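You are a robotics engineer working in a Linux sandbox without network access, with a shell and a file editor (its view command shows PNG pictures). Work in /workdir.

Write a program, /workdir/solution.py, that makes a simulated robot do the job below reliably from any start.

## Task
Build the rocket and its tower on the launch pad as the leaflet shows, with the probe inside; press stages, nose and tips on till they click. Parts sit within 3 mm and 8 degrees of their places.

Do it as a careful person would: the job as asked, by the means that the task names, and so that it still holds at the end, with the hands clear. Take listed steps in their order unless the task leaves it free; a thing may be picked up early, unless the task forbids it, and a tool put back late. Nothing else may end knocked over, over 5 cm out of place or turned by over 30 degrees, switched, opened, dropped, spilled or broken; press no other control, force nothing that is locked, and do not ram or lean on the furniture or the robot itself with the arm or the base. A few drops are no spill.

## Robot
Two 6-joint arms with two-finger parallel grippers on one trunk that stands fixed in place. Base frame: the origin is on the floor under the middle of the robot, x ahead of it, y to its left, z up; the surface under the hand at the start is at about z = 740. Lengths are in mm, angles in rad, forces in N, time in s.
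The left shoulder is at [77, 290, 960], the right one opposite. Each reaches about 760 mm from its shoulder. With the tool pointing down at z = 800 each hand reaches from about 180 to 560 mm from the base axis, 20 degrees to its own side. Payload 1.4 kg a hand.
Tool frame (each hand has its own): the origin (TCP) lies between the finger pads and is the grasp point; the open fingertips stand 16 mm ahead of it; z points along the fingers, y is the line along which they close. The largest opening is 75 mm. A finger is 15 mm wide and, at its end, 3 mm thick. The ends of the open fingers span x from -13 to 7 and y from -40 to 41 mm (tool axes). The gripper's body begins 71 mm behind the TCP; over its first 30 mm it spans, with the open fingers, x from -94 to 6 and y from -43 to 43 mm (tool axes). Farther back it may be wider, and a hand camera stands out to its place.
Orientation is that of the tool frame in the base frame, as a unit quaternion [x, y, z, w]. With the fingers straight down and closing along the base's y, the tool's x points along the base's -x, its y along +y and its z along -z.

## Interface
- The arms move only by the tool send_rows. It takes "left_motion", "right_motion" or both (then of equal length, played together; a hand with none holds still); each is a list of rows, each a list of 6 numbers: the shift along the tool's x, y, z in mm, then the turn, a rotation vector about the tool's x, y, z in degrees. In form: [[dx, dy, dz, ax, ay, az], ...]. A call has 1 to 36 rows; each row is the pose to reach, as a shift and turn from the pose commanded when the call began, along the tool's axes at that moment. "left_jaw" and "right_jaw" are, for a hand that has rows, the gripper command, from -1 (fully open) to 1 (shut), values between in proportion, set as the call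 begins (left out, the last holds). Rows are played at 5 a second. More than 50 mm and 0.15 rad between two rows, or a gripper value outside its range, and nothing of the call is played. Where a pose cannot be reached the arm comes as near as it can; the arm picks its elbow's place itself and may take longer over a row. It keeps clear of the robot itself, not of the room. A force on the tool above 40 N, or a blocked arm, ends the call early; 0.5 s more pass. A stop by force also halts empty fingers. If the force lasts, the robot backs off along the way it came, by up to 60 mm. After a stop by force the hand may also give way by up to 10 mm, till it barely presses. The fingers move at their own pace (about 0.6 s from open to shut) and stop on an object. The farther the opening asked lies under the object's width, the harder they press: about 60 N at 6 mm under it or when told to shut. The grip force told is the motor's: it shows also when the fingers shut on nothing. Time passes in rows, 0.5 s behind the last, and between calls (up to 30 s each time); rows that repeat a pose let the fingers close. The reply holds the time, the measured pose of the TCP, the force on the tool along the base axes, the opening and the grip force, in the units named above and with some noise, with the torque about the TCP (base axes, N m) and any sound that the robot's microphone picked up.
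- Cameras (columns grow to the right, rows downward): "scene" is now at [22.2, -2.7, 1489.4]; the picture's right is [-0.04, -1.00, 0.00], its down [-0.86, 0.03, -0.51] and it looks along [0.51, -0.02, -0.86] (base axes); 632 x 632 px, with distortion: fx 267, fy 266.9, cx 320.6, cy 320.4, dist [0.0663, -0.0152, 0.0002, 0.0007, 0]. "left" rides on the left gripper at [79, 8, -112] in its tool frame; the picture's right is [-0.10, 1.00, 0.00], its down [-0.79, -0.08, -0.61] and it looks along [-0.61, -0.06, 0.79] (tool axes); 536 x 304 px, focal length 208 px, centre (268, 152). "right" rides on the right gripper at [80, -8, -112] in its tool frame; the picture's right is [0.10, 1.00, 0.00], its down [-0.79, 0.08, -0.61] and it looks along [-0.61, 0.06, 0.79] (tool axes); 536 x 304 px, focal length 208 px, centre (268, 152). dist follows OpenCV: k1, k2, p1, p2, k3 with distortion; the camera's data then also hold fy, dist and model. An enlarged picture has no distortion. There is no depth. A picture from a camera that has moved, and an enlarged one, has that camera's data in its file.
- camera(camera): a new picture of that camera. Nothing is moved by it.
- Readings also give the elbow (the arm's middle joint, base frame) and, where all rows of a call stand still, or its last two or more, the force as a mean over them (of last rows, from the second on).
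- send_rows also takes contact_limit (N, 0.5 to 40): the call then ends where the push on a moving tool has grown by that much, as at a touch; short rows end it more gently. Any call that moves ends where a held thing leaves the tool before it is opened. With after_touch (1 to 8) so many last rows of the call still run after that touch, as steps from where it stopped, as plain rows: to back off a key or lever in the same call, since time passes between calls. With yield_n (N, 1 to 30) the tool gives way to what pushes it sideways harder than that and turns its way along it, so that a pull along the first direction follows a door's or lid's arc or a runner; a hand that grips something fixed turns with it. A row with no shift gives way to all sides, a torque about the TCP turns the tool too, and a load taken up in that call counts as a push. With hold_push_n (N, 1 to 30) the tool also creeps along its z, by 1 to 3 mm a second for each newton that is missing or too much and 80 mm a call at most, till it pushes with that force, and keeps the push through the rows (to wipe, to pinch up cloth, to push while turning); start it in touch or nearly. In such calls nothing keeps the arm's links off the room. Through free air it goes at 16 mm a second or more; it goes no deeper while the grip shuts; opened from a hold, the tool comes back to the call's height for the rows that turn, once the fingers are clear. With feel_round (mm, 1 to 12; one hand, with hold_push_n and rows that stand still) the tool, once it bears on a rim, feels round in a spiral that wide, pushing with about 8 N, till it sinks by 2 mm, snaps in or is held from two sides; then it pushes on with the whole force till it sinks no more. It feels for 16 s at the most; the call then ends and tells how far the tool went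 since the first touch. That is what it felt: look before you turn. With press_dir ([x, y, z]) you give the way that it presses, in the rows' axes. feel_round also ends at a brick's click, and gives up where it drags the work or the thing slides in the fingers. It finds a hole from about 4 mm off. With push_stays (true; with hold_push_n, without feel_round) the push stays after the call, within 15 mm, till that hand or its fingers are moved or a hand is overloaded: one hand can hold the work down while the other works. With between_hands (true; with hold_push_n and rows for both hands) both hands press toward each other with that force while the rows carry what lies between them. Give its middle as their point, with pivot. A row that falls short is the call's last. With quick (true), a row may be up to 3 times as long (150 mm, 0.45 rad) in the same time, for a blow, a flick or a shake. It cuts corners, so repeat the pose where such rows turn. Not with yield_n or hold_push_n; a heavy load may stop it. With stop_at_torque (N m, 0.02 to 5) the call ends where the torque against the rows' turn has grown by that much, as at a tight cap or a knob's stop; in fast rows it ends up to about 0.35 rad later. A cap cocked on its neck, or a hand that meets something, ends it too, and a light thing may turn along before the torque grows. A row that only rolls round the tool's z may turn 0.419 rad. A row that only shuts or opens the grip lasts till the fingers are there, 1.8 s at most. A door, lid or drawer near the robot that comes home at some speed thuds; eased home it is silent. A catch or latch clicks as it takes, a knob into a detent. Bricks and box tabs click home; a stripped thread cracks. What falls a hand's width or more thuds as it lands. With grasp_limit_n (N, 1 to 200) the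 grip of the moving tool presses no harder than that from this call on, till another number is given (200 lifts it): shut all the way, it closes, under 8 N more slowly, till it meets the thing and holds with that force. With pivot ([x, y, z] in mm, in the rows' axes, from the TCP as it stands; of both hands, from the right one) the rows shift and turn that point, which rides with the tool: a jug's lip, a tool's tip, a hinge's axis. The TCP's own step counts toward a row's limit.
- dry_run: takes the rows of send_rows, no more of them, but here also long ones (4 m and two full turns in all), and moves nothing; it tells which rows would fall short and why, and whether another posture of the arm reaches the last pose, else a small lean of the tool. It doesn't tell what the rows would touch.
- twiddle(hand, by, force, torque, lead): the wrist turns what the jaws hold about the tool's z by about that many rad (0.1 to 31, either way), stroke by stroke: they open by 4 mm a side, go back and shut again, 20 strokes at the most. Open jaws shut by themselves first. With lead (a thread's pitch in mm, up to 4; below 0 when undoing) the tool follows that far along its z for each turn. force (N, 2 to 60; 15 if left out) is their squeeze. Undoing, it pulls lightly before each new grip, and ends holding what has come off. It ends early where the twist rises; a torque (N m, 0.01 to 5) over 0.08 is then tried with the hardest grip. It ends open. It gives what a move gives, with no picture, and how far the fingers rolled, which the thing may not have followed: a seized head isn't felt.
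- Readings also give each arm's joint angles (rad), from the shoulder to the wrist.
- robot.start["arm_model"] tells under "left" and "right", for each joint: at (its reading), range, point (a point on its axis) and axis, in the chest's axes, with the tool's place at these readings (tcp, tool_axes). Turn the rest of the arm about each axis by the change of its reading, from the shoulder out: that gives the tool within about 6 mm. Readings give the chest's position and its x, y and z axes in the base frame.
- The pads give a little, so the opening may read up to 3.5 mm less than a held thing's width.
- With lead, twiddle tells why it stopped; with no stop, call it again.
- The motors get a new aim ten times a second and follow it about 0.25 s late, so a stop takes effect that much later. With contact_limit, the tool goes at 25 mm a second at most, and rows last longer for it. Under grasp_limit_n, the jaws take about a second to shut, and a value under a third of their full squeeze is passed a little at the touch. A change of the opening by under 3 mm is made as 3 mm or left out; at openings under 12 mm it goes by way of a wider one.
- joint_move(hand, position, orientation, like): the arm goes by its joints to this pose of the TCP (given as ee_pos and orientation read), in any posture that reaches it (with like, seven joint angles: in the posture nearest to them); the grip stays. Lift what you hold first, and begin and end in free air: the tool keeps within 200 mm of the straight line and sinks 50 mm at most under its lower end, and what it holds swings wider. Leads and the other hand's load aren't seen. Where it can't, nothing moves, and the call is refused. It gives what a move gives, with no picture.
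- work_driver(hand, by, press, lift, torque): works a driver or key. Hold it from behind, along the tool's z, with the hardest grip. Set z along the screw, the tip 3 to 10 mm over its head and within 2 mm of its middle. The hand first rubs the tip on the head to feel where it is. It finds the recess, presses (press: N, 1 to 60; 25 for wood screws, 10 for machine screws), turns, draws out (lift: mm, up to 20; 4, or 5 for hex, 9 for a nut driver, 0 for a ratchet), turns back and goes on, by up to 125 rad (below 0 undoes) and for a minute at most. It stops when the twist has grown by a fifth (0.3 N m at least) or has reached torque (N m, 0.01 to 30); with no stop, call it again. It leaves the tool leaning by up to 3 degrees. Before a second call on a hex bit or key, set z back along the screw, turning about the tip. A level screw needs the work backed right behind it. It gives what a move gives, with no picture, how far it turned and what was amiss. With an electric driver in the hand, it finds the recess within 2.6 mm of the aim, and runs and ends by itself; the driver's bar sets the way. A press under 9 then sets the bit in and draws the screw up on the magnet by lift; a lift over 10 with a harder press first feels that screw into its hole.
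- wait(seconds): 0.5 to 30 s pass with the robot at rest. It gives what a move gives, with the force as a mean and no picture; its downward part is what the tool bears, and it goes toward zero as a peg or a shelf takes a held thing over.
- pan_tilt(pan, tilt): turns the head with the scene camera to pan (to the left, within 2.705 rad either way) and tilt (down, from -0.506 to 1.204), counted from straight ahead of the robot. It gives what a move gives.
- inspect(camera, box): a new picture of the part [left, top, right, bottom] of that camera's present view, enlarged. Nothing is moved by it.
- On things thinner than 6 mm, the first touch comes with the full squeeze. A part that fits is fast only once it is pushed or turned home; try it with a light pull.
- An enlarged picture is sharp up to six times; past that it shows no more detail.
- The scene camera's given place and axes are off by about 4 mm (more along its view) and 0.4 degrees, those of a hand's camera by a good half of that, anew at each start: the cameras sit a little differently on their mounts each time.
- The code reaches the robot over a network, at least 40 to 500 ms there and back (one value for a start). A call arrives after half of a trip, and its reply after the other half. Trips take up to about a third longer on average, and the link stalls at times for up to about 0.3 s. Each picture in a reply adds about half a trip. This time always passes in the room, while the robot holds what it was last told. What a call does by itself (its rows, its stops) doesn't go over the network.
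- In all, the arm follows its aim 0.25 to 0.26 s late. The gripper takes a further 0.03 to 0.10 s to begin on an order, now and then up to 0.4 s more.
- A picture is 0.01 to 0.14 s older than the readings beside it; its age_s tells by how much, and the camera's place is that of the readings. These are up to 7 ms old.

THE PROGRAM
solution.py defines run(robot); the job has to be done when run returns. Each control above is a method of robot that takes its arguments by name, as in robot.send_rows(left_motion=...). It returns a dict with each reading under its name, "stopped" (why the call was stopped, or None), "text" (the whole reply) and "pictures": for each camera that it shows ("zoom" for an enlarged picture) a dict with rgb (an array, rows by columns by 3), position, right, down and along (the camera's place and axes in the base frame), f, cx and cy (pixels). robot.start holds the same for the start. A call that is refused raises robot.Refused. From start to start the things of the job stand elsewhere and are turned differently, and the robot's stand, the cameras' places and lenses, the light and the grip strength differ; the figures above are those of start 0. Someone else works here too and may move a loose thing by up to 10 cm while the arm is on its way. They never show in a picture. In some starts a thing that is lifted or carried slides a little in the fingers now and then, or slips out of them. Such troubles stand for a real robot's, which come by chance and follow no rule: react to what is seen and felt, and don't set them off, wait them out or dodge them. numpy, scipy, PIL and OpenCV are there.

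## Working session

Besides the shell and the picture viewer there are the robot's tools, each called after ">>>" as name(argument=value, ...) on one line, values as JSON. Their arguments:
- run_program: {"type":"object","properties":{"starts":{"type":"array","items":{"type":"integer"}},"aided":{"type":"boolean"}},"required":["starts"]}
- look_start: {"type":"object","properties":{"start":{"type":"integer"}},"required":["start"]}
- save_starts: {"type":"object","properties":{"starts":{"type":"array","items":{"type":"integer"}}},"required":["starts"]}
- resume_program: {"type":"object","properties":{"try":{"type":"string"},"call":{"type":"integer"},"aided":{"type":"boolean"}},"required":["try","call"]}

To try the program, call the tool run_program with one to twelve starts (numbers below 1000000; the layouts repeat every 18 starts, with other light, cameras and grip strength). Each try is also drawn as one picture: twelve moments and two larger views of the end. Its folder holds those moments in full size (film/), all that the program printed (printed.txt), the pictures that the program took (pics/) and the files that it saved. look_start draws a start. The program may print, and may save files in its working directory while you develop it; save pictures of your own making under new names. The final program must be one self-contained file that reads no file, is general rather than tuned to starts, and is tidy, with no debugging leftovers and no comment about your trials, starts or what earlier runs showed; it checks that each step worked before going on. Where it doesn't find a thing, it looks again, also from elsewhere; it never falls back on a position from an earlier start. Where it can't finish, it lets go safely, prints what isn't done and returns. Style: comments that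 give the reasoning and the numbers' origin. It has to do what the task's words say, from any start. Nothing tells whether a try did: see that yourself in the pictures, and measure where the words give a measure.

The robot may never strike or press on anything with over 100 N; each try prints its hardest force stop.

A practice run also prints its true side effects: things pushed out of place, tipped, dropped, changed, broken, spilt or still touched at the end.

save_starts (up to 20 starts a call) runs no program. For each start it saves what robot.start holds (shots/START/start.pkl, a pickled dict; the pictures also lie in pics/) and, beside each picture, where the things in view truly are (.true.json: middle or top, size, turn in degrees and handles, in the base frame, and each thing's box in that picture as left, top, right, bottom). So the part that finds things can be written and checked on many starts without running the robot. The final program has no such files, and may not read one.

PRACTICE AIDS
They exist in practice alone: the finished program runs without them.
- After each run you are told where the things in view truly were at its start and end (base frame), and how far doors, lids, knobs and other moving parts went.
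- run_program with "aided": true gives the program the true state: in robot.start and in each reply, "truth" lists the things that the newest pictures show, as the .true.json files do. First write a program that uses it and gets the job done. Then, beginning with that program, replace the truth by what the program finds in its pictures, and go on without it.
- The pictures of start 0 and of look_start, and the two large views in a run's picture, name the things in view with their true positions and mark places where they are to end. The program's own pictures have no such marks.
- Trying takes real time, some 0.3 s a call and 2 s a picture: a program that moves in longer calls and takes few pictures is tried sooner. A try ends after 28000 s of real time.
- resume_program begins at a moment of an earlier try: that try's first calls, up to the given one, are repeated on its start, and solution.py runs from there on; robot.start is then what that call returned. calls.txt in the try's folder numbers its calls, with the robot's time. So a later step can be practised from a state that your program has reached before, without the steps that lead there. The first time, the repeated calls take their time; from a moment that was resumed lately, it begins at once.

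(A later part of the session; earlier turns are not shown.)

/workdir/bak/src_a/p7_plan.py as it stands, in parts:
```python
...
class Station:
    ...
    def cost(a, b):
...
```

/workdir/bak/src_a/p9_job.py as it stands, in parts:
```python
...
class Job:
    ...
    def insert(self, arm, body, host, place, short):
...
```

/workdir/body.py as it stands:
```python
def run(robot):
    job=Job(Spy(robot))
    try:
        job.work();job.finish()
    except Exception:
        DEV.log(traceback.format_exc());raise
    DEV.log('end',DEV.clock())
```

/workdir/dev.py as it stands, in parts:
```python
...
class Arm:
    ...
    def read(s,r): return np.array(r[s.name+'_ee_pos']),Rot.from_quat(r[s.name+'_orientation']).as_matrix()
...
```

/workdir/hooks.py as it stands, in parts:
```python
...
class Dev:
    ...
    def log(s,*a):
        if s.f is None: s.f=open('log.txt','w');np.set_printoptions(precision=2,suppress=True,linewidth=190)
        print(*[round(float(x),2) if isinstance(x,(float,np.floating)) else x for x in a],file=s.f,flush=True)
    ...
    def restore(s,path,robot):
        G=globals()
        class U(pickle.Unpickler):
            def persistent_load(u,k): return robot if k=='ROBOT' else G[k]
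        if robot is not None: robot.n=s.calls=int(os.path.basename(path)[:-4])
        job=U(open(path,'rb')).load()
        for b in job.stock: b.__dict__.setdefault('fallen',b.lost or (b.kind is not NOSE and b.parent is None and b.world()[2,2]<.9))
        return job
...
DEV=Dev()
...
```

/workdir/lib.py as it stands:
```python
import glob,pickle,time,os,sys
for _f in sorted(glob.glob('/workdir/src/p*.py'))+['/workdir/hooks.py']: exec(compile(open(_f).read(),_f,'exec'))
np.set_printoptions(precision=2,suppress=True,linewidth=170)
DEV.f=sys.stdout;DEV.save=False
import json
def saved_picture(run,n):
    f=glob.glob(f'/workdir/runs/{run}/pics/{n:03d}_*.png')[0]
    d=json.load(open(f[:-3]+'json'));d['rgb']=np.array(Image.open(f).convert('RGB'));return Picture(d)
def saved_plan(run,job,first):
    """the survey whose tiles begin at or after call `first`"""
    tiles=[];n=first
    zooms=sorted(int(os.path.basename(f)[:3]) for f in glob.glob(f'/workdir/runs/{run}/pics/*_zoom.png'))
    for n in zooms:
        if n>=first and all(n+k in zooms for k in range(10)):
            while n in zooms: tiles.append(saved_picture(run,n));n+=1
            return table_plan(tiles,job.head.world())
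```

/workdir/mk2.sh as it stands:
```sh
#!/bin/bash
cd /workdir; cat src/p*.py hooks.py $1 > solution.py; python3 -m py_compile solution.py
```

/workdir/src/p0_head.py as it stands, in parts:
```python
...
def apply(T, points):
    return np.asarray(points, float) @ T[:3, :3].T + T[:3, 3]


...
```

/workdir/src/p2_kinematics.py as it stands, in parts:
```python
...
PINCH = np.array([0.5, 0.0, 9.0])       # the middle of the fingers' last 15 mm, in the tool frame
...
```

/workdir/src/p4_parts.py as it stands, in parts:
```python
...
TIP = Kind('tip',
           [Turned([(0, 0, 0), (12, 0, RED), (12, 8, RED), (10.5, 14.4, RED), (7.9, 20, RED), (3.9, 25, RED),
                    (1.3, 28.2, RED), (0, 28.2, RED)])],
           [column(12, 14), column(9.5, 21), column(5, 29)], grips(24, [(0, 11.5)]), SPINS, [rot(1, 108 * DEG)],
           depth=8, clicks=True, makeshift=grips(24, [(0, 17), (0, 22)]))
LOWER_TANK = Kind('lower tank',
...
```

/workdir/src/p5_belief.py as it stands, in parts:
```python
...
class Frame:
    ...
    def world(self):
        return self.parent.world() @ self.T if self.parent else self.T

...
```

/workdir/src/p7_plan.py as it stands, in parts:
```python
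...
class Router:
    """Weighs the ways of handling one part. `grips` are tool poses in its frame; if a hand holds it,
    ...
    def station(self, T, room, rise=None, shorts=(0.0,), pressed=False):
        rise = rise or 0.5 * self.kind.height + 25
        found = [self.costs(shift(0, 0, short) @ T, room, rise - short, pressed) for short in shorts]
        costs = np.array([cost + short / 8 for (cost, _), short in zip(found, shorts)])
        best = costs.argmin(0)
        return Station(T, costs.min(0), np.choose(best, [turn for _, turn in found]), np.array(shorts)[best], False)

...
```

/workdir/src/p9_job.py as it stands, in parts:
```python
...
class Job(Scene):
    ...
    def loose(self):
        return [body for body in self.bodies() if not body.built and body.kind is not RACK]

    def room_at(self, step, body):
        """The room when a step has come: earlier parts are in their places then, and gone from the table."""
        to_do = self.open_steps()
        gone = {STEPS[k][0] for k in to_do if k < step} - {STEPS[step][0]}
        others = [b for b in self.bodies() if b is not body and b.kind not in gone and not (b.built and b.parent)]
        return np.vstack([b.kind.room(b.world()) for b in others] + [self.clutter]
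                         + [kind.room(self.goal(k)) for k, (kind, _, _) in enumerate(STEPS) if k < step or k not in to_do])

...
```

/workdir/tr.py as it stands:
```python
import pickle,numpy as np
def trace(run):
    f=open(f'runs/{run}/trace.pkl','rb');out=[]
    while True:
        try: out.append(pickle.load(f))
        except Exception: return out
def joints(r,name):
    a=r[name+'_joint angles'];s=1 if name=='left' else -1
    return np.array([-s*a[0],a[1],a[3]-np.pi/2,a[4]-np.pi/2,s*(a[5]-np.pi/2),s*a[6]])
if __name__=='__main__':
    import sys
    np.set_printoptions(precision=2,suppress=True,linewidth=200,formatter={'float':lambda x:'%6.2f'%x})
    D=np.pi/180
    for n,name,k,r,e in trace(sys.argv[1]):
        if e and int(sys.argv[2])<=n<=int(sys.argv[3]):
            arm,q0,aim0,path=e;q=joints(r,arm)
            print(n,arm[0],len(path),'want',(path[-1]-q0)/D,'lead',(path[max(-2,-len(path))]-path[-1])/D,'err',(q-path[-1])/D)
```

```bash
cd /workdir && sed -n '/== step 0 pick tip/,/== step 0 pick tail/p' runs/043_start15/log.txt | grep -v travel | cut -c1-170 | head -60
```

```text
== step 0 pick tip right cost 19.37 lean 53 at [704. -46. 768.] table short 0.0 t 115 call 27
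      pic orient 150 0.92 [ 0.16  0.06 -0.15 -1.07 -0.94 -0.74]
      pic 8 padd:36/1.00/0.3 tipp:41/0.95/0.7 uppek:91/0.87/0.2
      pic 9 tipp:48/0.90/0.4
  centred after 3 [-0.1  -0.23 -0.12 -0.05  0.25 -0.75]
  gripped 0.0
!! SETBACK the tip is not in the hand
== recover ['tip']
      pic 10 padd:40/1.00/0.8 uppek:93/0.96/0.6
  found tip [697.55 -48.07 740.  ] 1.0 was -
== step 0 pick tip right cost 18.12 lean 53 at [691. -50. 768.] table short 0.0 t 141 call 40
      pic orient 190 0.88 [ 0.03  0.11  0.01  0.25 -0.29 -1.29]
      pic 11 padd:53/0.94/0.6 tipp:41/0.98/0.4 uppek:96/0.75/0.6
      pic 12 tipp:77/0.91/2.0
      pic 13 tipp:80/0.93/0.1
  centred after 3 [-0.48  0.84 -0.22 -0.8  -0.39  0.71]
  gripped 0.0
!! SETBACK the tip is not in the hand
== recover ['tip']
      pic 14 padd:21/1.00/0.1 uppek:100/0.92/0.6
  found tip [694.81 -49.26 740.  ] 1.0 was -
      pic 15 padd:21/1.00/0.1 rackk:262/0.89/0.2 finn:66/0.94/0.4 finn:76/0.95/0.2 finn:73/1.00/0.2 finn:73/1.00/0.2 taill:401/0.83/0.2 boosr:147/0.92/0.0 boosr:110/0.96/
      pic err tower arm [-4.91 -0.13  0.23] tilt 0.0 0
== step 0 pick tip right cost 18.02 lean 52 at [688. -52. 768.] table short 0.0 t 181 call 64
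      pic orient 222 0.91 [ 0.14  0.04  0.05  0.    0.06 -0.77]
      pic 16 padd:69/1.00/0.9 tipp:41/0.93/1.1 collr:13/0.92/0.1 uppek:98/0.80/0.2
      pic 17 tipp:76/0.91/1.4
      pic 18 tipp:31/0.84/0.3
  centred after 3 [ 0.98 -0.93  0.43  1.15  0.7  -1.33]
  gripped 0.0
!! SETBACK the tip is not in the hand
== recover ['tip']
      pic 19 padd:34/1.00/0.3 uppek:100/0.95/0.2
  found tip [689.35 -51.39 740.  ] 1.0 was -
== step 0 pick tail right cost 0.25 lean 30 at [384. 142. 786.] seat short 0 t 207 call 78
```

```bash
cd /workdir && cat m.py; python3 m.py 043_start15 9 13 18 17; cat tmp/tc.py; python3 tmp/tc.py 043_start15 28 38
```

```text
import sys,cv2,numpy as np
run=sys.argv[1];ims=[cv2.imread(f'runs/{run}/ov/{int(n):03d}.jpg') for n in sys.argv[2:]]
W=max(i.shape[1] for i in ims);H=max(i.shape[0] for i in ims)
ims=[cv2.copyMakeBorder(i,0,H-i.shape[0],0,W-i.shape[1],0) for i in ims]
if len(ims)%2: ims.append(0*ims[0])
out=np.vstack([np.hstack(ims[k:k+2]) for k in range(0,len(ims),2)])
s=min(1,1300/out.shape[1]);cv2.imwrite('tmp/m.png',cv2.resize(out,None,fx=s,fy=s,interpolation=cv2.INTER_AREA))
import sys;sys.path.insert(0,'/workdir')
from tr import *
np.set_printoptions(precision=1,suppress=True,linewidth=220,formatter={'float':lambda x:'%5.1f'%x})
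D=np.pi/180
for n,name,k,r,e in trace(sys.argv[1]):
    if int(sys.argv[2])<=n<=int(sys.argv[3]):
        if e:
            arm,q0,aim0,path=e;q=joints(r,arm)
            print(n,arm[0],len(path),'t%.1f'%r['clock'],'pos',np.array(r[arm+'_ee_pos']),'q',q/D,'aim-q',(path[-1]-q)/D,'F',np.array(r[arm+'_contact_force']),'w',r[arm+'_gripper_width'],[l for l in r['text'].split('\n') if l.startswith(('heard','stopped'))])
        elif name=='joint_move':
            arm=k['hand'];print(n,name,'t%.1f'%r['clock'],'pos',np.array(r[arm+'_ee_pos']),'q',joints(r,arm)/D,'F',np.array(r[arm+'_contact_force']),[l for l in r['text'].split('\n') if l.startswith(('heard','stopped'))])
        else: print(n,name,[l for l in r['text'].split('\n') if l.startswith(('heard','stopped'))])
28 r 21 t78.3 pos [711.9 -41.0 822.3] q [ 21.4  75.0 -52.8 -79.0  -0.1  -4.2] aim-q [ -0.0   0.3   0.2  -0.3  -0.0  -0.0] F [ -8.6  -3.7   0.4] w 50.0 []
29 wait []
30 camera []
31 r 3 t83.3 pos [710.2 -39.3 820.7] q [ 21.6  75.4 -53.4 -78.2  -0.1  -4.1] aim-q [  0.3  -0.9   0.8  -0.2  -0.1   0.1] F [  1.6   1.2  -1.6] w 50.0 []
32 r 6 t85.0 pos [707.0 -40.2 778.3] q [ 21.7  79.2 -52.1 -82.3  -0.4  -4.1] aim-q [  0.2  -0.7   0.1  -0.6   0.2   0.1] F [  0.9  -0.2  -0.7] w 50.0 []
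33 inspect []
34 r 4 t86.5 pos [713.3 -36.1 795.0] q [ 21.7  78.7 -53.7 -82.4   0.1  -4.1] aim-q [  0.2   0.5   0.5   0.1   0.1   0.0] F [ -0.9  -0.9   1.0] w 50.0 []
35 r 4 t87.9 pos [706.6 -37.6 778.5] q [ 21.7  79.0 -51.4 -83.3   0.4  -4.1] aim-q [  0.2  -0.3  -0.8   0.5  -0.1   0.0] F [ -6.3  -2.6   0.1] w 50.0 []
36 r 4 t89.3 pos [709.8 -37.2 786.8] q [ 21.7  78.8 -52.6 -82.5   0.1  -4.1] aim-q [  0.3   0.2  -0.2  -0.1   0.1  -0.0] F [ -3.3  -1.3   0.4] w 50.0 []
37 r 1 t90.5 pos [712.3 -36.0 790.5] q [ 21.7  78.8 -52.8 -83.2   0.1  -4.1] aim-q [  0.3   0.2   0.0   0.6   0.1  -0.0] F [ -2.2  -0.9   0.2] w 0.0 []
38 r 1 t91.5 pos [707.5 -37.9 778.3] q [ 21.8  79.3 -52.0 -83.0   0.1  -4.1] aim-q [  0.2  -0.3  -0.8   0.4   0.1  -0.0] F [  4.9   1.8  -0.8] w 33.0 []
```

View /workdir/tmp/m.png

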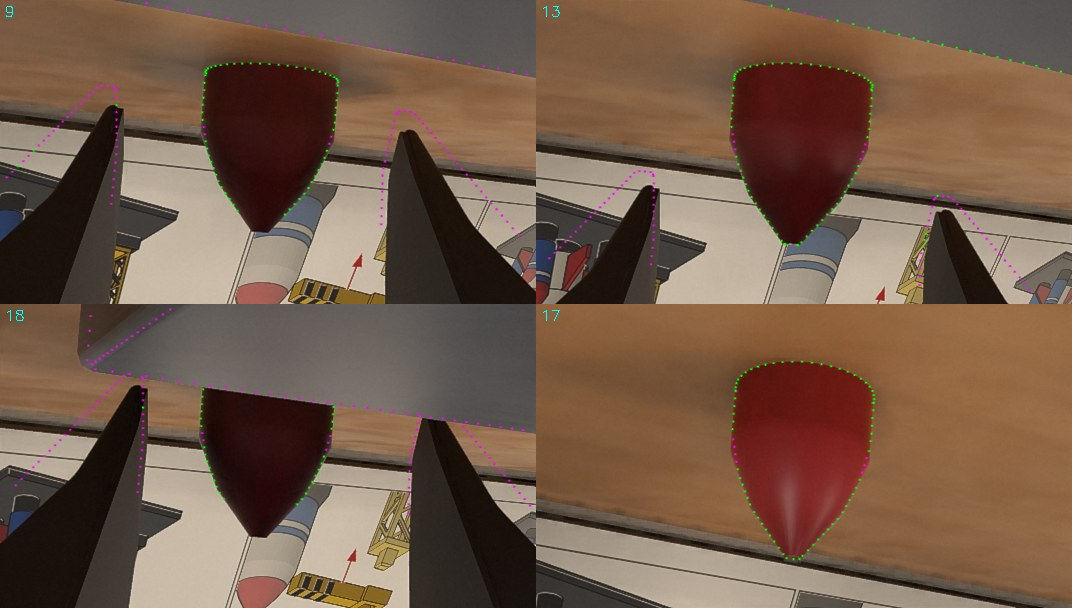

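```bash
cd /workdir && cat > tmp/t78.py <<'E'
# drift of the arm during grip-only calls (constant aim), against posture
import sys,os;sys.path.insert(0,'/workdir')
from tr import *
np.set_printoptions(precision=1,suppress=True,linewidth=220)
D=np.pi/180;rows=[]
for run in sorted(os.listdir('runs')):
    if run[:3]<'036' or not os.path.exists(f'runs/{run}/trace.pkl'): continue
    last={}
    for n,name,k,r,e in trace(run):
        if e:
            arm,q0,aim0,path=e
            if len(path)==1 and k.get(arm+'_jaw')==1.0 and arm in last:
                d=np.array(r[arm+'_ee_pos'])-last[arm]
                rows.append((np.linalg.norm(d),run,n,joints(r,arm)/D,r[arm+'_gripper_width'],np.array(r[arm+'_ee_pos'])))
        for arm in ('left','right'):
            if arm+'_ee_pos' in r: last[arm]=np.array(r[arm+'_ee_pos'])
q=np.array([r[3] for r in rows]);d=np.array([r[0] for r in rows])
for a,b in ((-70,-60),(-60,-55),(-55,-50),(-50,-45),(-45,-35),(-35,90)):
    m=(q[:,2]>=a)&(q[:,2]<b);print(a,b,m.sum(),np.percentile(d[m],[50,90,100]) if m.any() else '')
for r in sorted(rows,key=lambda r:-r[0])[:22]: print(round(r[0],1),*r[1:])
print()
for r in rows:
    if r[3][1]>72: print(round(r[0],1),*r[1:])
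E
python3 tmp/t78.py | cut -c1-130
```

```text
-70 -60 0 
-60 -55 2 [0.5 0.6 0.6]
-55 -50 1 [4.6 4.6 4.6]
-50 -45 15 [0.2 0.7 2.6]
-45 -35 37 [0.2 0.5 7.6]
-35 90 660 [0.2 0.4 1.8]
7.6 043_start15 49 [ 21.8  72.3 -38.3 -92.7  -0.   -3.9] 0.0 [700.1 -40.6 790.5]
5.9 043_start15 75 [ 21.6  72.1 -39.9 -88.2  -0.9  -3.9] 0.0 [696.9 -47.4 790.3]
4.6 043_start15 37 [ 21.7  78.8 -52.8 -83.2   0.1  -4.1] 0.0 [712.3 -36.  790.5]
2.6 038_start61 648 [ 35.6  70.6 -46.2 -32.1 -13.8  65.5] 39.5 [536.1 -55.6 774.8]
1.8 040_start81 308 [ 49.8  50.  -11.  -55.1 -15.1 -43.9] 3.1 [385.5  63.  780.7]
1.6 036_start65 97 [ 30.4  53.6 -20.2 -69.2  -1.   -4.5] 47.1 [555.7  -8.3 811.3]
1.6 036_start54 796 [ -20.3   68.2  -33.9  -68.2    7.5 -100.7] 38.9 [680.7 139.  780.3]
1.5 038_start68 1009 [ 43.3  51.6 -13.  -78.1 -13.  -13.5] 47.1 [497.3  74.  807. ]
1.1 040_start78 104 [-26.   33.7  20.2 -57.1   1.8  16.4] 3.1 [353.7 148.5 774.3]
1.0 039_start56 102 [ 54.2  40.4  15.8 -90.2 -30.8 -38.4] 3.0 [390.1  51.6 780.5]
1.0 038_start64 333 [  2.8  29.4  23.3 -84.4   0.2  -3.1] 23.0 [ 494.2 -275.9  804.2]
1.0 040_start84 305 [ 17.1  35.4  12.7 -77.4  -2.5  -6.4] 23.1 [ 501.2 -166.4  801.9]
1.0 036_start65 354 [-16.9  21.   37.5 -99.3  10.8  14.1] 23.1 [ 465.6 -401.3  819.4]
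0.9 040_start84 499 [ 15.2  76.4 -47.4 -58.2  47.9  51.5] 22.9 [611.9 -46.6 758. ]
0.9 038_start76 678 [-28.5  33.    4.2 -67.4   0.8   2.8] 23.1 [480.7  71.9 851.7]
0.8 039_start71 186 [ -40.9   30.7   35.8 -105.    28.8   31.2] 3.1 [418.4  69.2 782.4]
0.7 040_start86 573 [-20.2  73.  -42.1 -75.9  -0.2  -0.4] 38.9 [672.   74.6 761.8]
0.7 040_start78 213 [ 15.8  38.1  14.1 -54.6 -26.9 -99. ] 3.0 [451.9 373.2 769.5]
0.7 038_start63 108 [-23.8  59.3 -24.  -21.6  -8.5  30.1] 2.7 [397.  100.7 782.6]
0.7 038_start69 158 [ 26.   64.2 -36.  -24.8   5.2 -30.3] 2.9 [448.5 -69.5 776.9]
0.7 039_start75 171 [ 39.1  50.9 -12.4 -39.3   0.9 -29.3] 3.0 [369.9 -16.9 780.9]
0.7 036_start55 584 [ 28.   26.4  36.7 -68.1 -27.4 -87. ] 39.2 [360.5 417.3 763.8]

0.1 036_start54 72 [ 29.6  76.2 -49.5 -70.9 -13.3 -13.5] 21.0 [646.4   0.  766.7]
0.1 036_start65 423 [-21.1  72.9 -41.2 -85.4 -13.3  -7.3] 23.1 [680.4  25.5 784.7]
0.1 038_start63 502 [ 17.   72.8 -41.4 -75.5   1.2   1. ] 22.8 [ 679.3 -107.7  759.4]
0.1 038_start64 473 [ 22.5  75.3 -47.6 -68.   26.7  27.5] 22.7 [629.8  -3.2 763.5]
0.4 038_start69 595 [ 19.7  78.7 -48.3 -88.   10.    3.3] 22.8 [708.2 -39.6 775. ]
0.3 038_start69 727 [ -4.4  75.2 -46.7 -74.8  -5.3   1.4] 38.9 [718.7 232.7 765.9]
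0.5 038_start69 789 [ 64.4  75.  -45.8 -61.5 -19.6 108.8] 38.9 [424.8 241.2 784.8]
0.2 038_start71 45 [-15.4  72.6 -47.2 -56.8  29.2  53.9] 39.2 [671.4 183.7 773.3]
0.0 039_start71 50 [-15.8  73.6 -48.1 -57.2  30.5  54. ] 39.2 [673.3 182.4 769.7]
0.6 039_start72 73 [ 29.4  81.5 -59.8 -64.9 -14.2 -13.7] 21.1 [652.   -1.6 761.1]
0.2 040_start81 625 [ 17.1  73.1 -40.9 -78.    1.8   0.1] 22.9 [ 683.3 -102.9  758.2]
0.4 040_start82 467 [ 22.4  75.5 -48.4 -67.7  26.7  27.2] 22.8 [632.   -2.9 766.4]
0.9 040_start84 499 [ 15.2  76.4 -47.4 -58.2  47.9  51.5] 22.9 [611.9 -46.6 758. ]
0.7 040_start86 573 [-20.2  73.  -42.1 -75.9  -0.2  -0.4] 38.9 [672.   74.6 761.8]
0.4 040_start87 492 [ 18.   83.4 -57.5 -82.5  18.5  10.5] 22.7 [712.2 -40.9 771.7]
0.1 040_start87 627 [ -4.4  74.9 -45.6 -75.6  -6.4   1. ] 39.2 [716.9 230.4 764.1]
0.2 040_start87 689 [ 65.   75.3 -45.6 -61.8 -21.5 108.9] 39.2 [421.9 241.2 784.5]
0.1 040_start89 369 [ 21.9  75.6 -41.4 -99.9  -4.2  -0. ] 22.8 [725.5 -45.1 798.1]
0.2 040_start89 517 [ 16.3  72.6 -41.7 -73.8   0.5   3.6] 22.8 [ 678.9 -120.7  758.8]
0.1 043_start11 306 [-15.6  73.1 -47.8 -43.4 -55.5 -59.7] 2.9 [569.3  38.3 789.8]
4.6 043_start15 37 [ 21.7  78.8 -52.8 -83.2   0.1  -4.1] 0.0 [712.3 -36.  790.5]
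7.6 043_start15 49 [ 21.8  72.3 -38.3 -92.7  -0.   -3.9] 0.0 [700.1 -40.6 790.5]
5.9 043_start15 75 [ 21.6  72.1 -39.9 -88.2  -0.9  -3.9] 0.0 [696.9 -47.4 790.3]
```

```bash
cd /workdir && python3 tmp/tc.py 043_start15 41 51 | cut -c1-175; python3 tmp/tc.py 043_start15 65 77 | cut -c1-175; python3 tmp/tc.py 043_start15 79 86 | cut -c1-175; python3 - <<'E'
import sys;sys.path.insert(0,'/workdir')
from tr import *
for n,name,k,r,e in trace('043_start15'):
    if n in (36,37): print(r['text'])
E
```

```text
41 r 13 t101.6 pos [696.1 -43.7 820.7] q [ 21.8  68.5 -39.2 -86.2  -0.3  -3.7] aim-q [  0.2   0.8  -1.1   0.6   0.2  -0.2] F [ -6.1  -2.8  -0.2] w 50.0 []
42 camera []
43 inspect []
44 r 6 t103.7 pos [696.5 -42.0 789.6] q [ 21.8  72.3 -39.7 -89.3   0.2  -3.8] aim-q [  0.2   0.2   0.3  -0.2  -0.3  -0.2] F [  4.1   1.1  -0.6] w 50.0 []
45 inspect []
46 r 3 t105.0 pos [692.4 -43.4 779.8] q [ 21.8  72.4 -37.9 -90.5   0.2  -3.8] aim-q [  0.3  -0.1  -0.5  -0.0  -0.1  -0.0] F [  2.1  -0.7  -0.9] w 50.0 []
47 r 4 t106.3 pos [694.6 -42.1 782.5] q [ 21.8  72.4 -37.9 -91.5   0.2  -3.9] aim-q [  0.3   0.0  -0.0  -0.7   0.0  -0.1] F [ -0.5  -0.4  -0.6] w 50.0 []
48 r 3 t107.5 pos [695.9 -41.7 784.3] q [ 21.8  72.4 -37.9 -92.0   0.1  -3.9] aim-q [  0.3  -0.0   0.0  -0.1  -0.0  -0.0] F [ -0.4  -0.2   0.7] w 50.0 []
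49 r 1 t108.6 pos [700.1 -40.6 790.5] q [ 21.8  72.3 -38.3 -92.7  -0.0  -3.9] aim-q [  0.3   0.1   0.4   0.5   0.1  -0.0] F [ -0.6  -0.6  -0.4] w 0.0 []
50 r 1 t109.6 pos [699.9 -40.6 790.2] q [ 21.8  72.3 -38.3 -92.7  -0.0  -3.9] aim-q [  0.3   0.1   0.4   0.5   0.1  -0.0] F [ -0.1  -0.4   0.1] w 33.0 []
51 r 9 t111.9 pos [700.6 -40.1 850.0] q [ 21.8  66.3 -40.1 -85.2  -0.0  -3.9] aim-q [  0.3  -0.0  -0.2   0.5   0.0   0.0] F [  3.4   0.7  -0.4] w 33.0 []
65 r 36 t134.7 pos [691.4 -40.8 815.6] q [ 22.0  68.1 -37.3 -87.4   0.2  -4.0] aim-q [  0.2   1.9   0.1  -1.0   0.4  -0.6] F [  0.4   0.5   1.8] w 50.0 []
66 r 2 t135.7 pos [692.2 -42.3 817.3] q [ 21.9  67.9 -37.1 -87.6   0.2  -3.9] aim-q [  0.1   0.4  -0.7   0.6  -0.2  -0.0] F [ -4.2  -1.7  -0.5] w 50.0 []
67 camera []
68 inspect []
69 r 3 t137.2 pos [692.8 -44.5 816.8] q [ 21.7  68.0 -37.3 -87.2   0.1  -3.9] aim-q [ -0.4  -0.1  -0.2   0.4  -0.0  -0.0] F [  2.0   0.2   0.5] w 50.0 []
70 r 5 t138.7 pos [687.7 -47.0 773.4] q [ 21.7  72.3 -37.1 -89.8   0.1  -3.9] aim-q [ -0.3  -0.8  -0.1  -0.8  -0.0  -0.0] F [ -2.7  -0.7   0.5] w 50.0 []
71 inspect []
72 r 4 t140.2 pos [696.5 -46.7 788.6] q [ 21.7  72.1 -39.3 -89.1  -0.9  -3.9] aim-q [ -0.3   0.2   0.4  -0.1   0.1  -0.0] F [ -0.4   0.6   1.6] w 50.0 []
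73 r 4 t141.6 pos [693.4 -47.6 785.6] q [ 21.7  72.1 -39.2 -88.1  -0.8  -3.9] aim-q [ -0.3   0.0  -0.1   0.3   0.2  -0.0] F [ -2.3  -0.6   0.4] w 50.0 []
74 r 3 t142.8 pos [693.3 -47.7 785.6] q [ 21.7  72.0 -39.1 -88.1  -0.8  -3.9] aim-q [ -0.3   0.0  -0.1   0.3   0.1   0.0] F [ -4.3  -1.1   1.1] w 50.0 []
75 r 1 t143.9 pos [696.9 -47.4 790.3] q [ 21.6  72.1 -39.9 -88.2  -0.9  -3.9] aim-q [ -0.2  -0.0   0.7   0.4   0.3   0.0] F [  3.4   1.9  -0.3] w 0.0 []
76 r 1 t144.9 pos [696.6 -47.4 790.2] q [ 21.6  72.1 -39.8 -88.3  -0.9  -3.9] aim-q [ -0.2  -0.0   0.6   0.4   0.3   0.0] F [ -0.3   0.5   1.1] w 33.0 []
77 r 9 t147.2 pos [695.7 -48.5 846.1] q [ 21.5  66.5 -42.0 -80.2  -0.9  -3.9] aim-q [ -0.1  -0.1  -0.6   0.3   0.0   0.0] F [ -0.6   0.9  -0.5] w 33.0 []
79 r 22 t155.6 pos [382.8 156.1 853.1] q [ 56.0  48.9 -22.7 -58.2 -10.5 -24.3] aim-q [  0.0   0.3  -0.2   0.2   0.2   0.0] F [ -1.8  -3.5  -0.8] w 74.0 []
80 camera []
81 r 7 t157.9 pos [384.8 154.8 800.6] q [ 55.7  53.1 -17.9 -67.0 -10.5 -24.8] aim-q [ -0.0   0.1   0.2   0.0   0.1  -0.1] F [  1.9   2.0   0.3] w 74.0 []
82 inspect []
83 r 3 t159.4 pos [383.0 154.4 796.6] q [ 55.6  53.0 -16.8 -68.1  -9.8 -24.8] aim-q [ -0.1   0.1  -0.3   0.3   0.0  -0.1] F [ -0.2   0.3   0.5] w 74.0 []
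84 r 1 t160.8 pos [383.1 154.2 796.5] q [ 55.6  53.0 -16.8 -68.0  -9.8 -24.8] aim-q [ -0.1   0.1  -0.3   0.2   0.0  -0.1] F [ -0.8   0.0   0.5] w 47.0 []
85 r 5 t162.4 pos [377.8 150.5 813.7] q [ 55.9  51.2 -18.1 -63.5  -9.8 -24.8] aim-q [  0.0  -0.5  -0.5  -0.5  -0.0   0.0] F [  0.7   0.0  -2.3] w 47.0 []
86 inspect []
clock: 89.3
left_ee_pos: [147.5, 526.7, 1036.8]
left_orientation: [-0.563, 0.817, 0.07, 0.103]
left_contact_force: [-0.7, -1.5, -0.6]
left_moment: [0.0, 0.01, -0.01]
left_gripper_width: 75.0
left_finger_force: 0.1
left_joint angles: [-1.203, -0.148, 0.0, 1.721, 1.318, 1.569, 0.002]
left_elbow: [53.0, 282.0, 1221.0]
right_ee_pos: [709.8, -37.2, 786.8]
right_orientation: [-0.136, 0.871, 0.106, 0.46]
right_contact_force: [-3.3, -1.3, 0.4]
right_moment: [0.0, -0.03, -0.01]
right_gripper_width: 50.0
right_finger_force: 0.1
right_joint angles: [0.379, 1.375, 0.0, 0.653, 0.131, 1.569, 0.072]
right_elbow: [319.0, -196.9, 1010.9]
right joints allow a turn about the tool's z of: [1.92, -2.094]
chest position: [-0.0, -0.0, 960.1]
chest axes: [[1.0, 0.0, 0.0], [0.0, 1.0, 0.0], [0.0, 0.0, 1.0]]
head pan, tilt: [0.002, 0.948]
clock: 90.5
left_ee_pos: [147.5, 526.7, 1036.8]
left_orientation: [-0.563, 0.817, 0.07, 0.103]
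left_contact_force: [-0.3, -0.6, -0.9]
left_mean force: [0.15, -0.22, -0.06]
left_moment: [0.01, 0.0, -0.01]
left_gripper_width: 75.0
left_finger_force: 0.1
left_joint angles: [-1.203, -0.148, 0.0, 1.721, 1.318, 1.569, 0.002]
left_elbow: [53.0, 282.0, 1221.0]
right_ee_pos: [712.3, -36.0, 790.5]
right_orientation: [-0.136, 0.867, 0.108, 0.467]
right_contact_force: [-2.2, -0.9, 0.2]
right_mean force: [-2.3, -1.16, 0.42]
right_moment: [0.04, -0.05, 0.0]
right_gripper_width: 0.0
right_finger_force: 43.6
right_joint angles: [0.379, 1.375, 0.0, 0.649, 0.119, 1.569, 0.072]
right_elbow: [319.0, -196.9, 1010.9]
right joints allow a turn about the tool's z of: [1.92, -2.094]
chest position: [-0.0, -0.0, 960.1]
chest axes: [[1.0, 0.0, 0.0], [0.0, 1.0, 0.0], [0.0, 0.0, 1.0]]
head pan, tilt: [0.002, 0.948]
```

```bash
cd /workdir && python3 - <<'E'
import re,os,numpy as np
for run in sorted(os.listdir('runs')):
    if run[:3]<'030' or not os.path.exists(f'runs/{run}/log.txt'): continue
    L=open(f'runs/{run}/log.txt').read()
    for m in re.finditer(r'== step (\d+) pick tip (\w+) cost ([\d.]+) lean (-?\d+) at \[([^\]]*)\] (\w+)(.*?)(?=\n== )',L,re.S):
        p=np.array(m[5].split(),float);lean=float(m[4]);z=p[2]-9*np.cos(np.radians(lean))-740
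        if 15.5<z<40: print(run,m[1],m[2],m[3],lean,p,round(z,1),m[6],re.findall(r'gripped [\d.]+|lifted \w+|SETBACK.*|centred.*',m[7]))
E
```

```text
043_start15 0 right 19.37 53.0 [704. -46. 768.] 22.6 table ['centred after 3 [-0.1  -0.23 -0.12 -0.05  0.25 -0.75]', 'gripped 0.0', 'SETBACK the tip is not in the hand']
043_start15 0 right 18.12 53.0 [691. -50. 768.] 22.6 table ['centred after 3 [-0.48  0.84 -0.22 -0.8  -0.39  0.71]', 'gripped 0.0', 'SETBACK the tip is not in the hand']
043_start15 0 right 18.02 52.0 [688. -52. 768.] 22.5 table ['centred after 3 [ 0.98 -0.93  0.43  1.15  0.7  -1.33]', 'gripped 0.0', 'SETBACK the tip is not in the hand']
```

```bash
cd /workdir && cat > tmp/t79.py <<'E'
import sys;sys.path.insert(0,'/workdir')
from lib import *
for run in sorted(os.listdir('runs')):
    if run[:3] not in('036','038','040','043') or not os.path.isdir(f'runs/{run}/ck'): continue
    c=min(int(f[:-4]) for f in os.listdir(f'runs/{run}/ck'))
    try: job=DEV.restore(f'runs/{run}/ck/{c}.pkl',None)
    except Exception as e: print(run,e);continue
    for b in job.loose():
        if b.kind is TIP and b.world()[0,3]>600:
            out=[]
            for room in (job.room(b),job.room_at(12,b)):
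                s=Router(job.arms,TIP).station(b.world(),room).cost.min(0);z=np.array([apply(G,PINCH)[2] for G in TIP.grips])
                out.append([s[m].min() for m in (z<15,(z>15)&(z<20),z>20)])
            if not np.isfinite(out[1][0]) or out[1][0]>12: print(run,b.world()[:2,3],np.array(out).ravel())
E
OMP_NUM_THREADS=1 timeout 550 python3 tmp/t79.py
```

```text
040_start87 [708.72 -41.3 ] [  inf   inf  7.06 13.56  7.89  6.99]
```

```bash
cd /workdir && sed -i 's/makeshift=grips(24, \[(0, 17), (0, 22)\])/makeshift=grips(24, [(0, 16.5), (0, 20)])/' src/p4_parts.py; ls runs/043_start11/film; python3 - <<'E'
import sys;sys.path.insert(0,'/workdir')
from tr import *
for run in ('043_start11','043_start12','043_start15','043_start16'):
    seen={}
    for n,name,k,r,e in trace(run):
        for t in r.get('truth') or []:
            if ('fin' in t['name'] or 'tower arm' in t['name']) and t['tilt']>8 and t['centre'][2]<770:
                seen[(t['name'],tuple(round(c/3) for c in t['centre']))]=(n,t)
    for n,t in seen.values(): print(run,n,{k:v for k,v in t.items() if k in('name','centre','tilt','turn','size')})
    print([l.strip()[:90] for l in open(f'runs/{run}/log.txt') if 'found fin' in l or 'found tower arm' in l][:12])
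E
```

```text
00_0s.png
01_63s.png
02_100s.png
03_129s.png
04_184s.png
05_275s.png
06_393s.png
07_554s.png
08_765s.png
09_905s.png
10_1066s.png
11_1227s.png
043_start11 569 {'name': 'rocket fin', 'centre': [369.0, -49.0, 756.0], 'size': [46.0, 8.0, 40.0], 'tilt': 66}
043_start11 569 {'name': 'rocket fin', 'centre': [417.0, -76.0, 754.0], 'size': [46.0, 8.0, 40.0], 'tilt': 90}
043_start11 569 {'name': 'tower arm', 'centre': [-85.0, 307.0, 10.0], 'size': [77.0, 22.0, 13.0], 'tilt': 90}
['found tower arm [ 629.32 -158.47  740.  ] 1.0 was -', 'found fin [409.33 -58.19 744.29] -0.0 was -', 'found fin [403.05 -57.32 744.29] 0.0 was [409.43 -58.13 744.29]', 'found fin [393.01 -80.43 740.  ] 1.0 was -', 'found fin [399.98 -74.34 744.29] -0.0 was [393.03 -82.36 739.21]', 'found tower arm [356.06 121.43 740.  ] 1.0 was [350.89 119.7  740.01]', 'found fin [343.13 -44.59 744.2 ] 0.01 was [400.27 -74.98 743.98]', 'found fin [400.08 -73.61 744.29] -0.0 was [343.13 -44.57 744.2 ]', 'found fin [349.14 -35.56 744.29] -0.0 was [400.41 -73.69 743.81]', 'found fin [376.63 -34.53 740.  ] 1.0 was [349.43 -35.53 744.76]', 'found fin [347.31 -58.15 740.  ] 1.0 was [376.48 -34.04 740.72]']
043_start12 368 {'name': 'rocket fin', 'centre': [528.0, 24.0, 756.0], 'size': [46.0, 8.0, 40.0], 'tilt': 90}
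043_start12 368 {'name': 'rocket fin', 'centre': [394.0, -36.0, 747.0], 'size': [46.0, 8.0, 40.0], 'tilt': 117}
043_start12 258 {'name': 'tower arm', 'centre': [505.0, 142.0, 747.0], 'size': [77.0, 22.0, 13.0], 'tilt': 180}
['found tower arm [ 552.68 -458.14  740.  ] 1.0 was -', 'found fin [521.02  54.74 756.59] 0.0 was -', 'found fin [385.13 -48.95 740.  ] 1.0 was -', 'found tower arm [516.92 118.46 752.45] -1.0 was -', 'found tower arm [288.49 272.36 740.  ] 1.0 was -']
043_start15 350 {'name': 'rocket fin', 'centre': [620.0, -106.0, 751.0], 'size': [46.0, 8.0, 40.0], 'tilt': 90}
043_start15 209 {'name': 'rocket fin', 'centre': [498.0, -167.0, 743.0], 'size': [46.0, 8.0, 40.0], 'tilt': 90}
043_start15 211 {'name': 'rocket fin', 'centre': [500.0, -166.0, 769.0], 'size': [46.0, 8.0, 40.0], 'tilt': 90}
043_start15 350 {'name': 'tower arm', 'centre': [475.0, -60.0, 752.0], 'size': [77.0, 22.0, 13.0], 'tilt': 42}
['found tower arm [ 388.44 -238.01  740.  ] 1.0 was -', 'found fin [ 602.77 -132.99  747.19] 0.01 was -', 'found fin [ 467.58 -155.76  744.29] 0.0 was -', 'found tower arm [473.73 -33.19 740.  ] 1.0 was -']
043_start16 660 {'name': 'rocket fin', 'centre': [369.0, 32.0, 767.0], 'size': [46.0, 8.0, 40.0], 'tilt': 25}
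043_start16 614 {'name': 'tower arm', 'centre': [431.0, -381.0, 747.0], 'size': [77.0, 22.0, 13.0], 'tilt': 180}
['found tower arm [ 450.96 -330.97  740.  ] 1.0 was -', 'found fin [350.41  33.89 740.  ] 1.0 was -', 'found fin [ 364.66 -276.22  740.  ] 1.0 was -', 'found tower arm [ 455.92 -364.46  752.45] -1.0 was -']
```

```bash
cd /workdir && for r in 043_start12 043_start15 043_start16; do echo $r; grep -B4 -A22 "hand over" runs/$r/log.txt | grep -v "travel\|pic err\|orient" | cut -c1-140 | head -26; done
```

```text
043_start12
  gripped 12.9
      pic 67 towem:134/0.61/0.5
  lifted False [ 0.47  0.26  0.38  0.65 -0.45 -0.59] 12.9
== hand over left G [ 0.  0. -1.] [ 0.   0.  11.5] at [ 466.98   90.21 1008.8 ] [6.03 6.07 6.08] call 260
    slid tower arm 0.44 0.8 [-0.47 -0.15 -0.99  0.47  0.79 -0.53]
      pic 68 towem:55/0.80/0.6
      pic 69 towem:232/0.93/2.0
      pic 70 towem:224/0.89/0.8
      pic 71 towem:231/0.88/1.0
      pic 72 towem:230/0.85/0.9
  centred after 1 [-0.1  -0.19  0.15 -0.6   0.79  0.51]
  gripped 21.5
      pic 73 towem:236/0.93/0.7
== step 19 deliver tower arm right cost 13.41 lean 0 at [ 449. -260.  762.] table short 0.0 t 703 call 279
      pic 74 padd:32/0.96/0.5 boosr:108/0.97/0.1 boosr:55/1.00/0.3 tipp:39/1.00/0.4 towem:208/0.93/0.3
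043_start15
  gripped 38.8
      pic 59 finn:125/0.76/0.5
  lifted False [ 0.14  0.57  0.4  -0.33  0.24 -0.34] 38.5
== hand over right G [-0.5   0.   -0.87] [33.   0.  21.5] at [346.66 118.93 871.5 ] [7.62 7.7  7.85] call 211
      pic 60 finn:107/0.73/0.4
      pic 61 finn:127/0.89/1.5
      pic 62 finn:76/0.94/0.2
      pic 63 finn:65/0.89/0.6
      pic 64 finn:63/0.89/0.7
  centred after 0 [-0.09  0.19 -0.08 -0.37 -0.49  0.13]
  gripped 3.0
      pic 65 finn:95/0.96/0.5
== step 2 deliver fin left cost 11.78 lean -29 at [443. 547. 770.] table short 0.0 t 546 call 230
      pic 66 finn:54/1.00/0.2
043_start16
  gripped 12.9
      pic 166 towem:141/0.77/0.3
  lifted False [-0.62  0.11 -0.29 -0.05 -0.31 -0.44] 12.9
== hand over right G [ 0.5   0.   -0.87] [ 0.    0.   13.06] at [ 344.75  -39.34 1005.81] [0.55 0.59 0.82] call 616
      pic 167 towem:92/0.64/0.3
      pic 168 towem:356/0.87/2.3
      pic 169 towem:349/0.88/0.9
      pic 170 towem:345/0.88/0.8
      pic 171 towem:344/0.85/0.5
  centred after 0 [ 0.16  0.26 -0.17  0.01 -2.11  0.55]
  gripped 20.9
      pic 172 towem:323/0.83/0.6
== step 19 deliver tower arm left cost 0.47 lean 30 at [461.  26. 916.] seat short 0 t 1520 call 635
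      pic 173 padd:111/0.99/0.5 rackk:182/0.93/0.2 finn:38/0.82/0.0 finn:21/0.81/0.1 finn:43/0.99/0.3 taill:90/0.97/0.2 boosr:77/0.96/0.1 bo
```

```bash
cd /workdir && ./mk2.sh body.py; df -h /workdir | tail -1
```

```text
/dev/vda        252G  6.2G   75G   8% /
```

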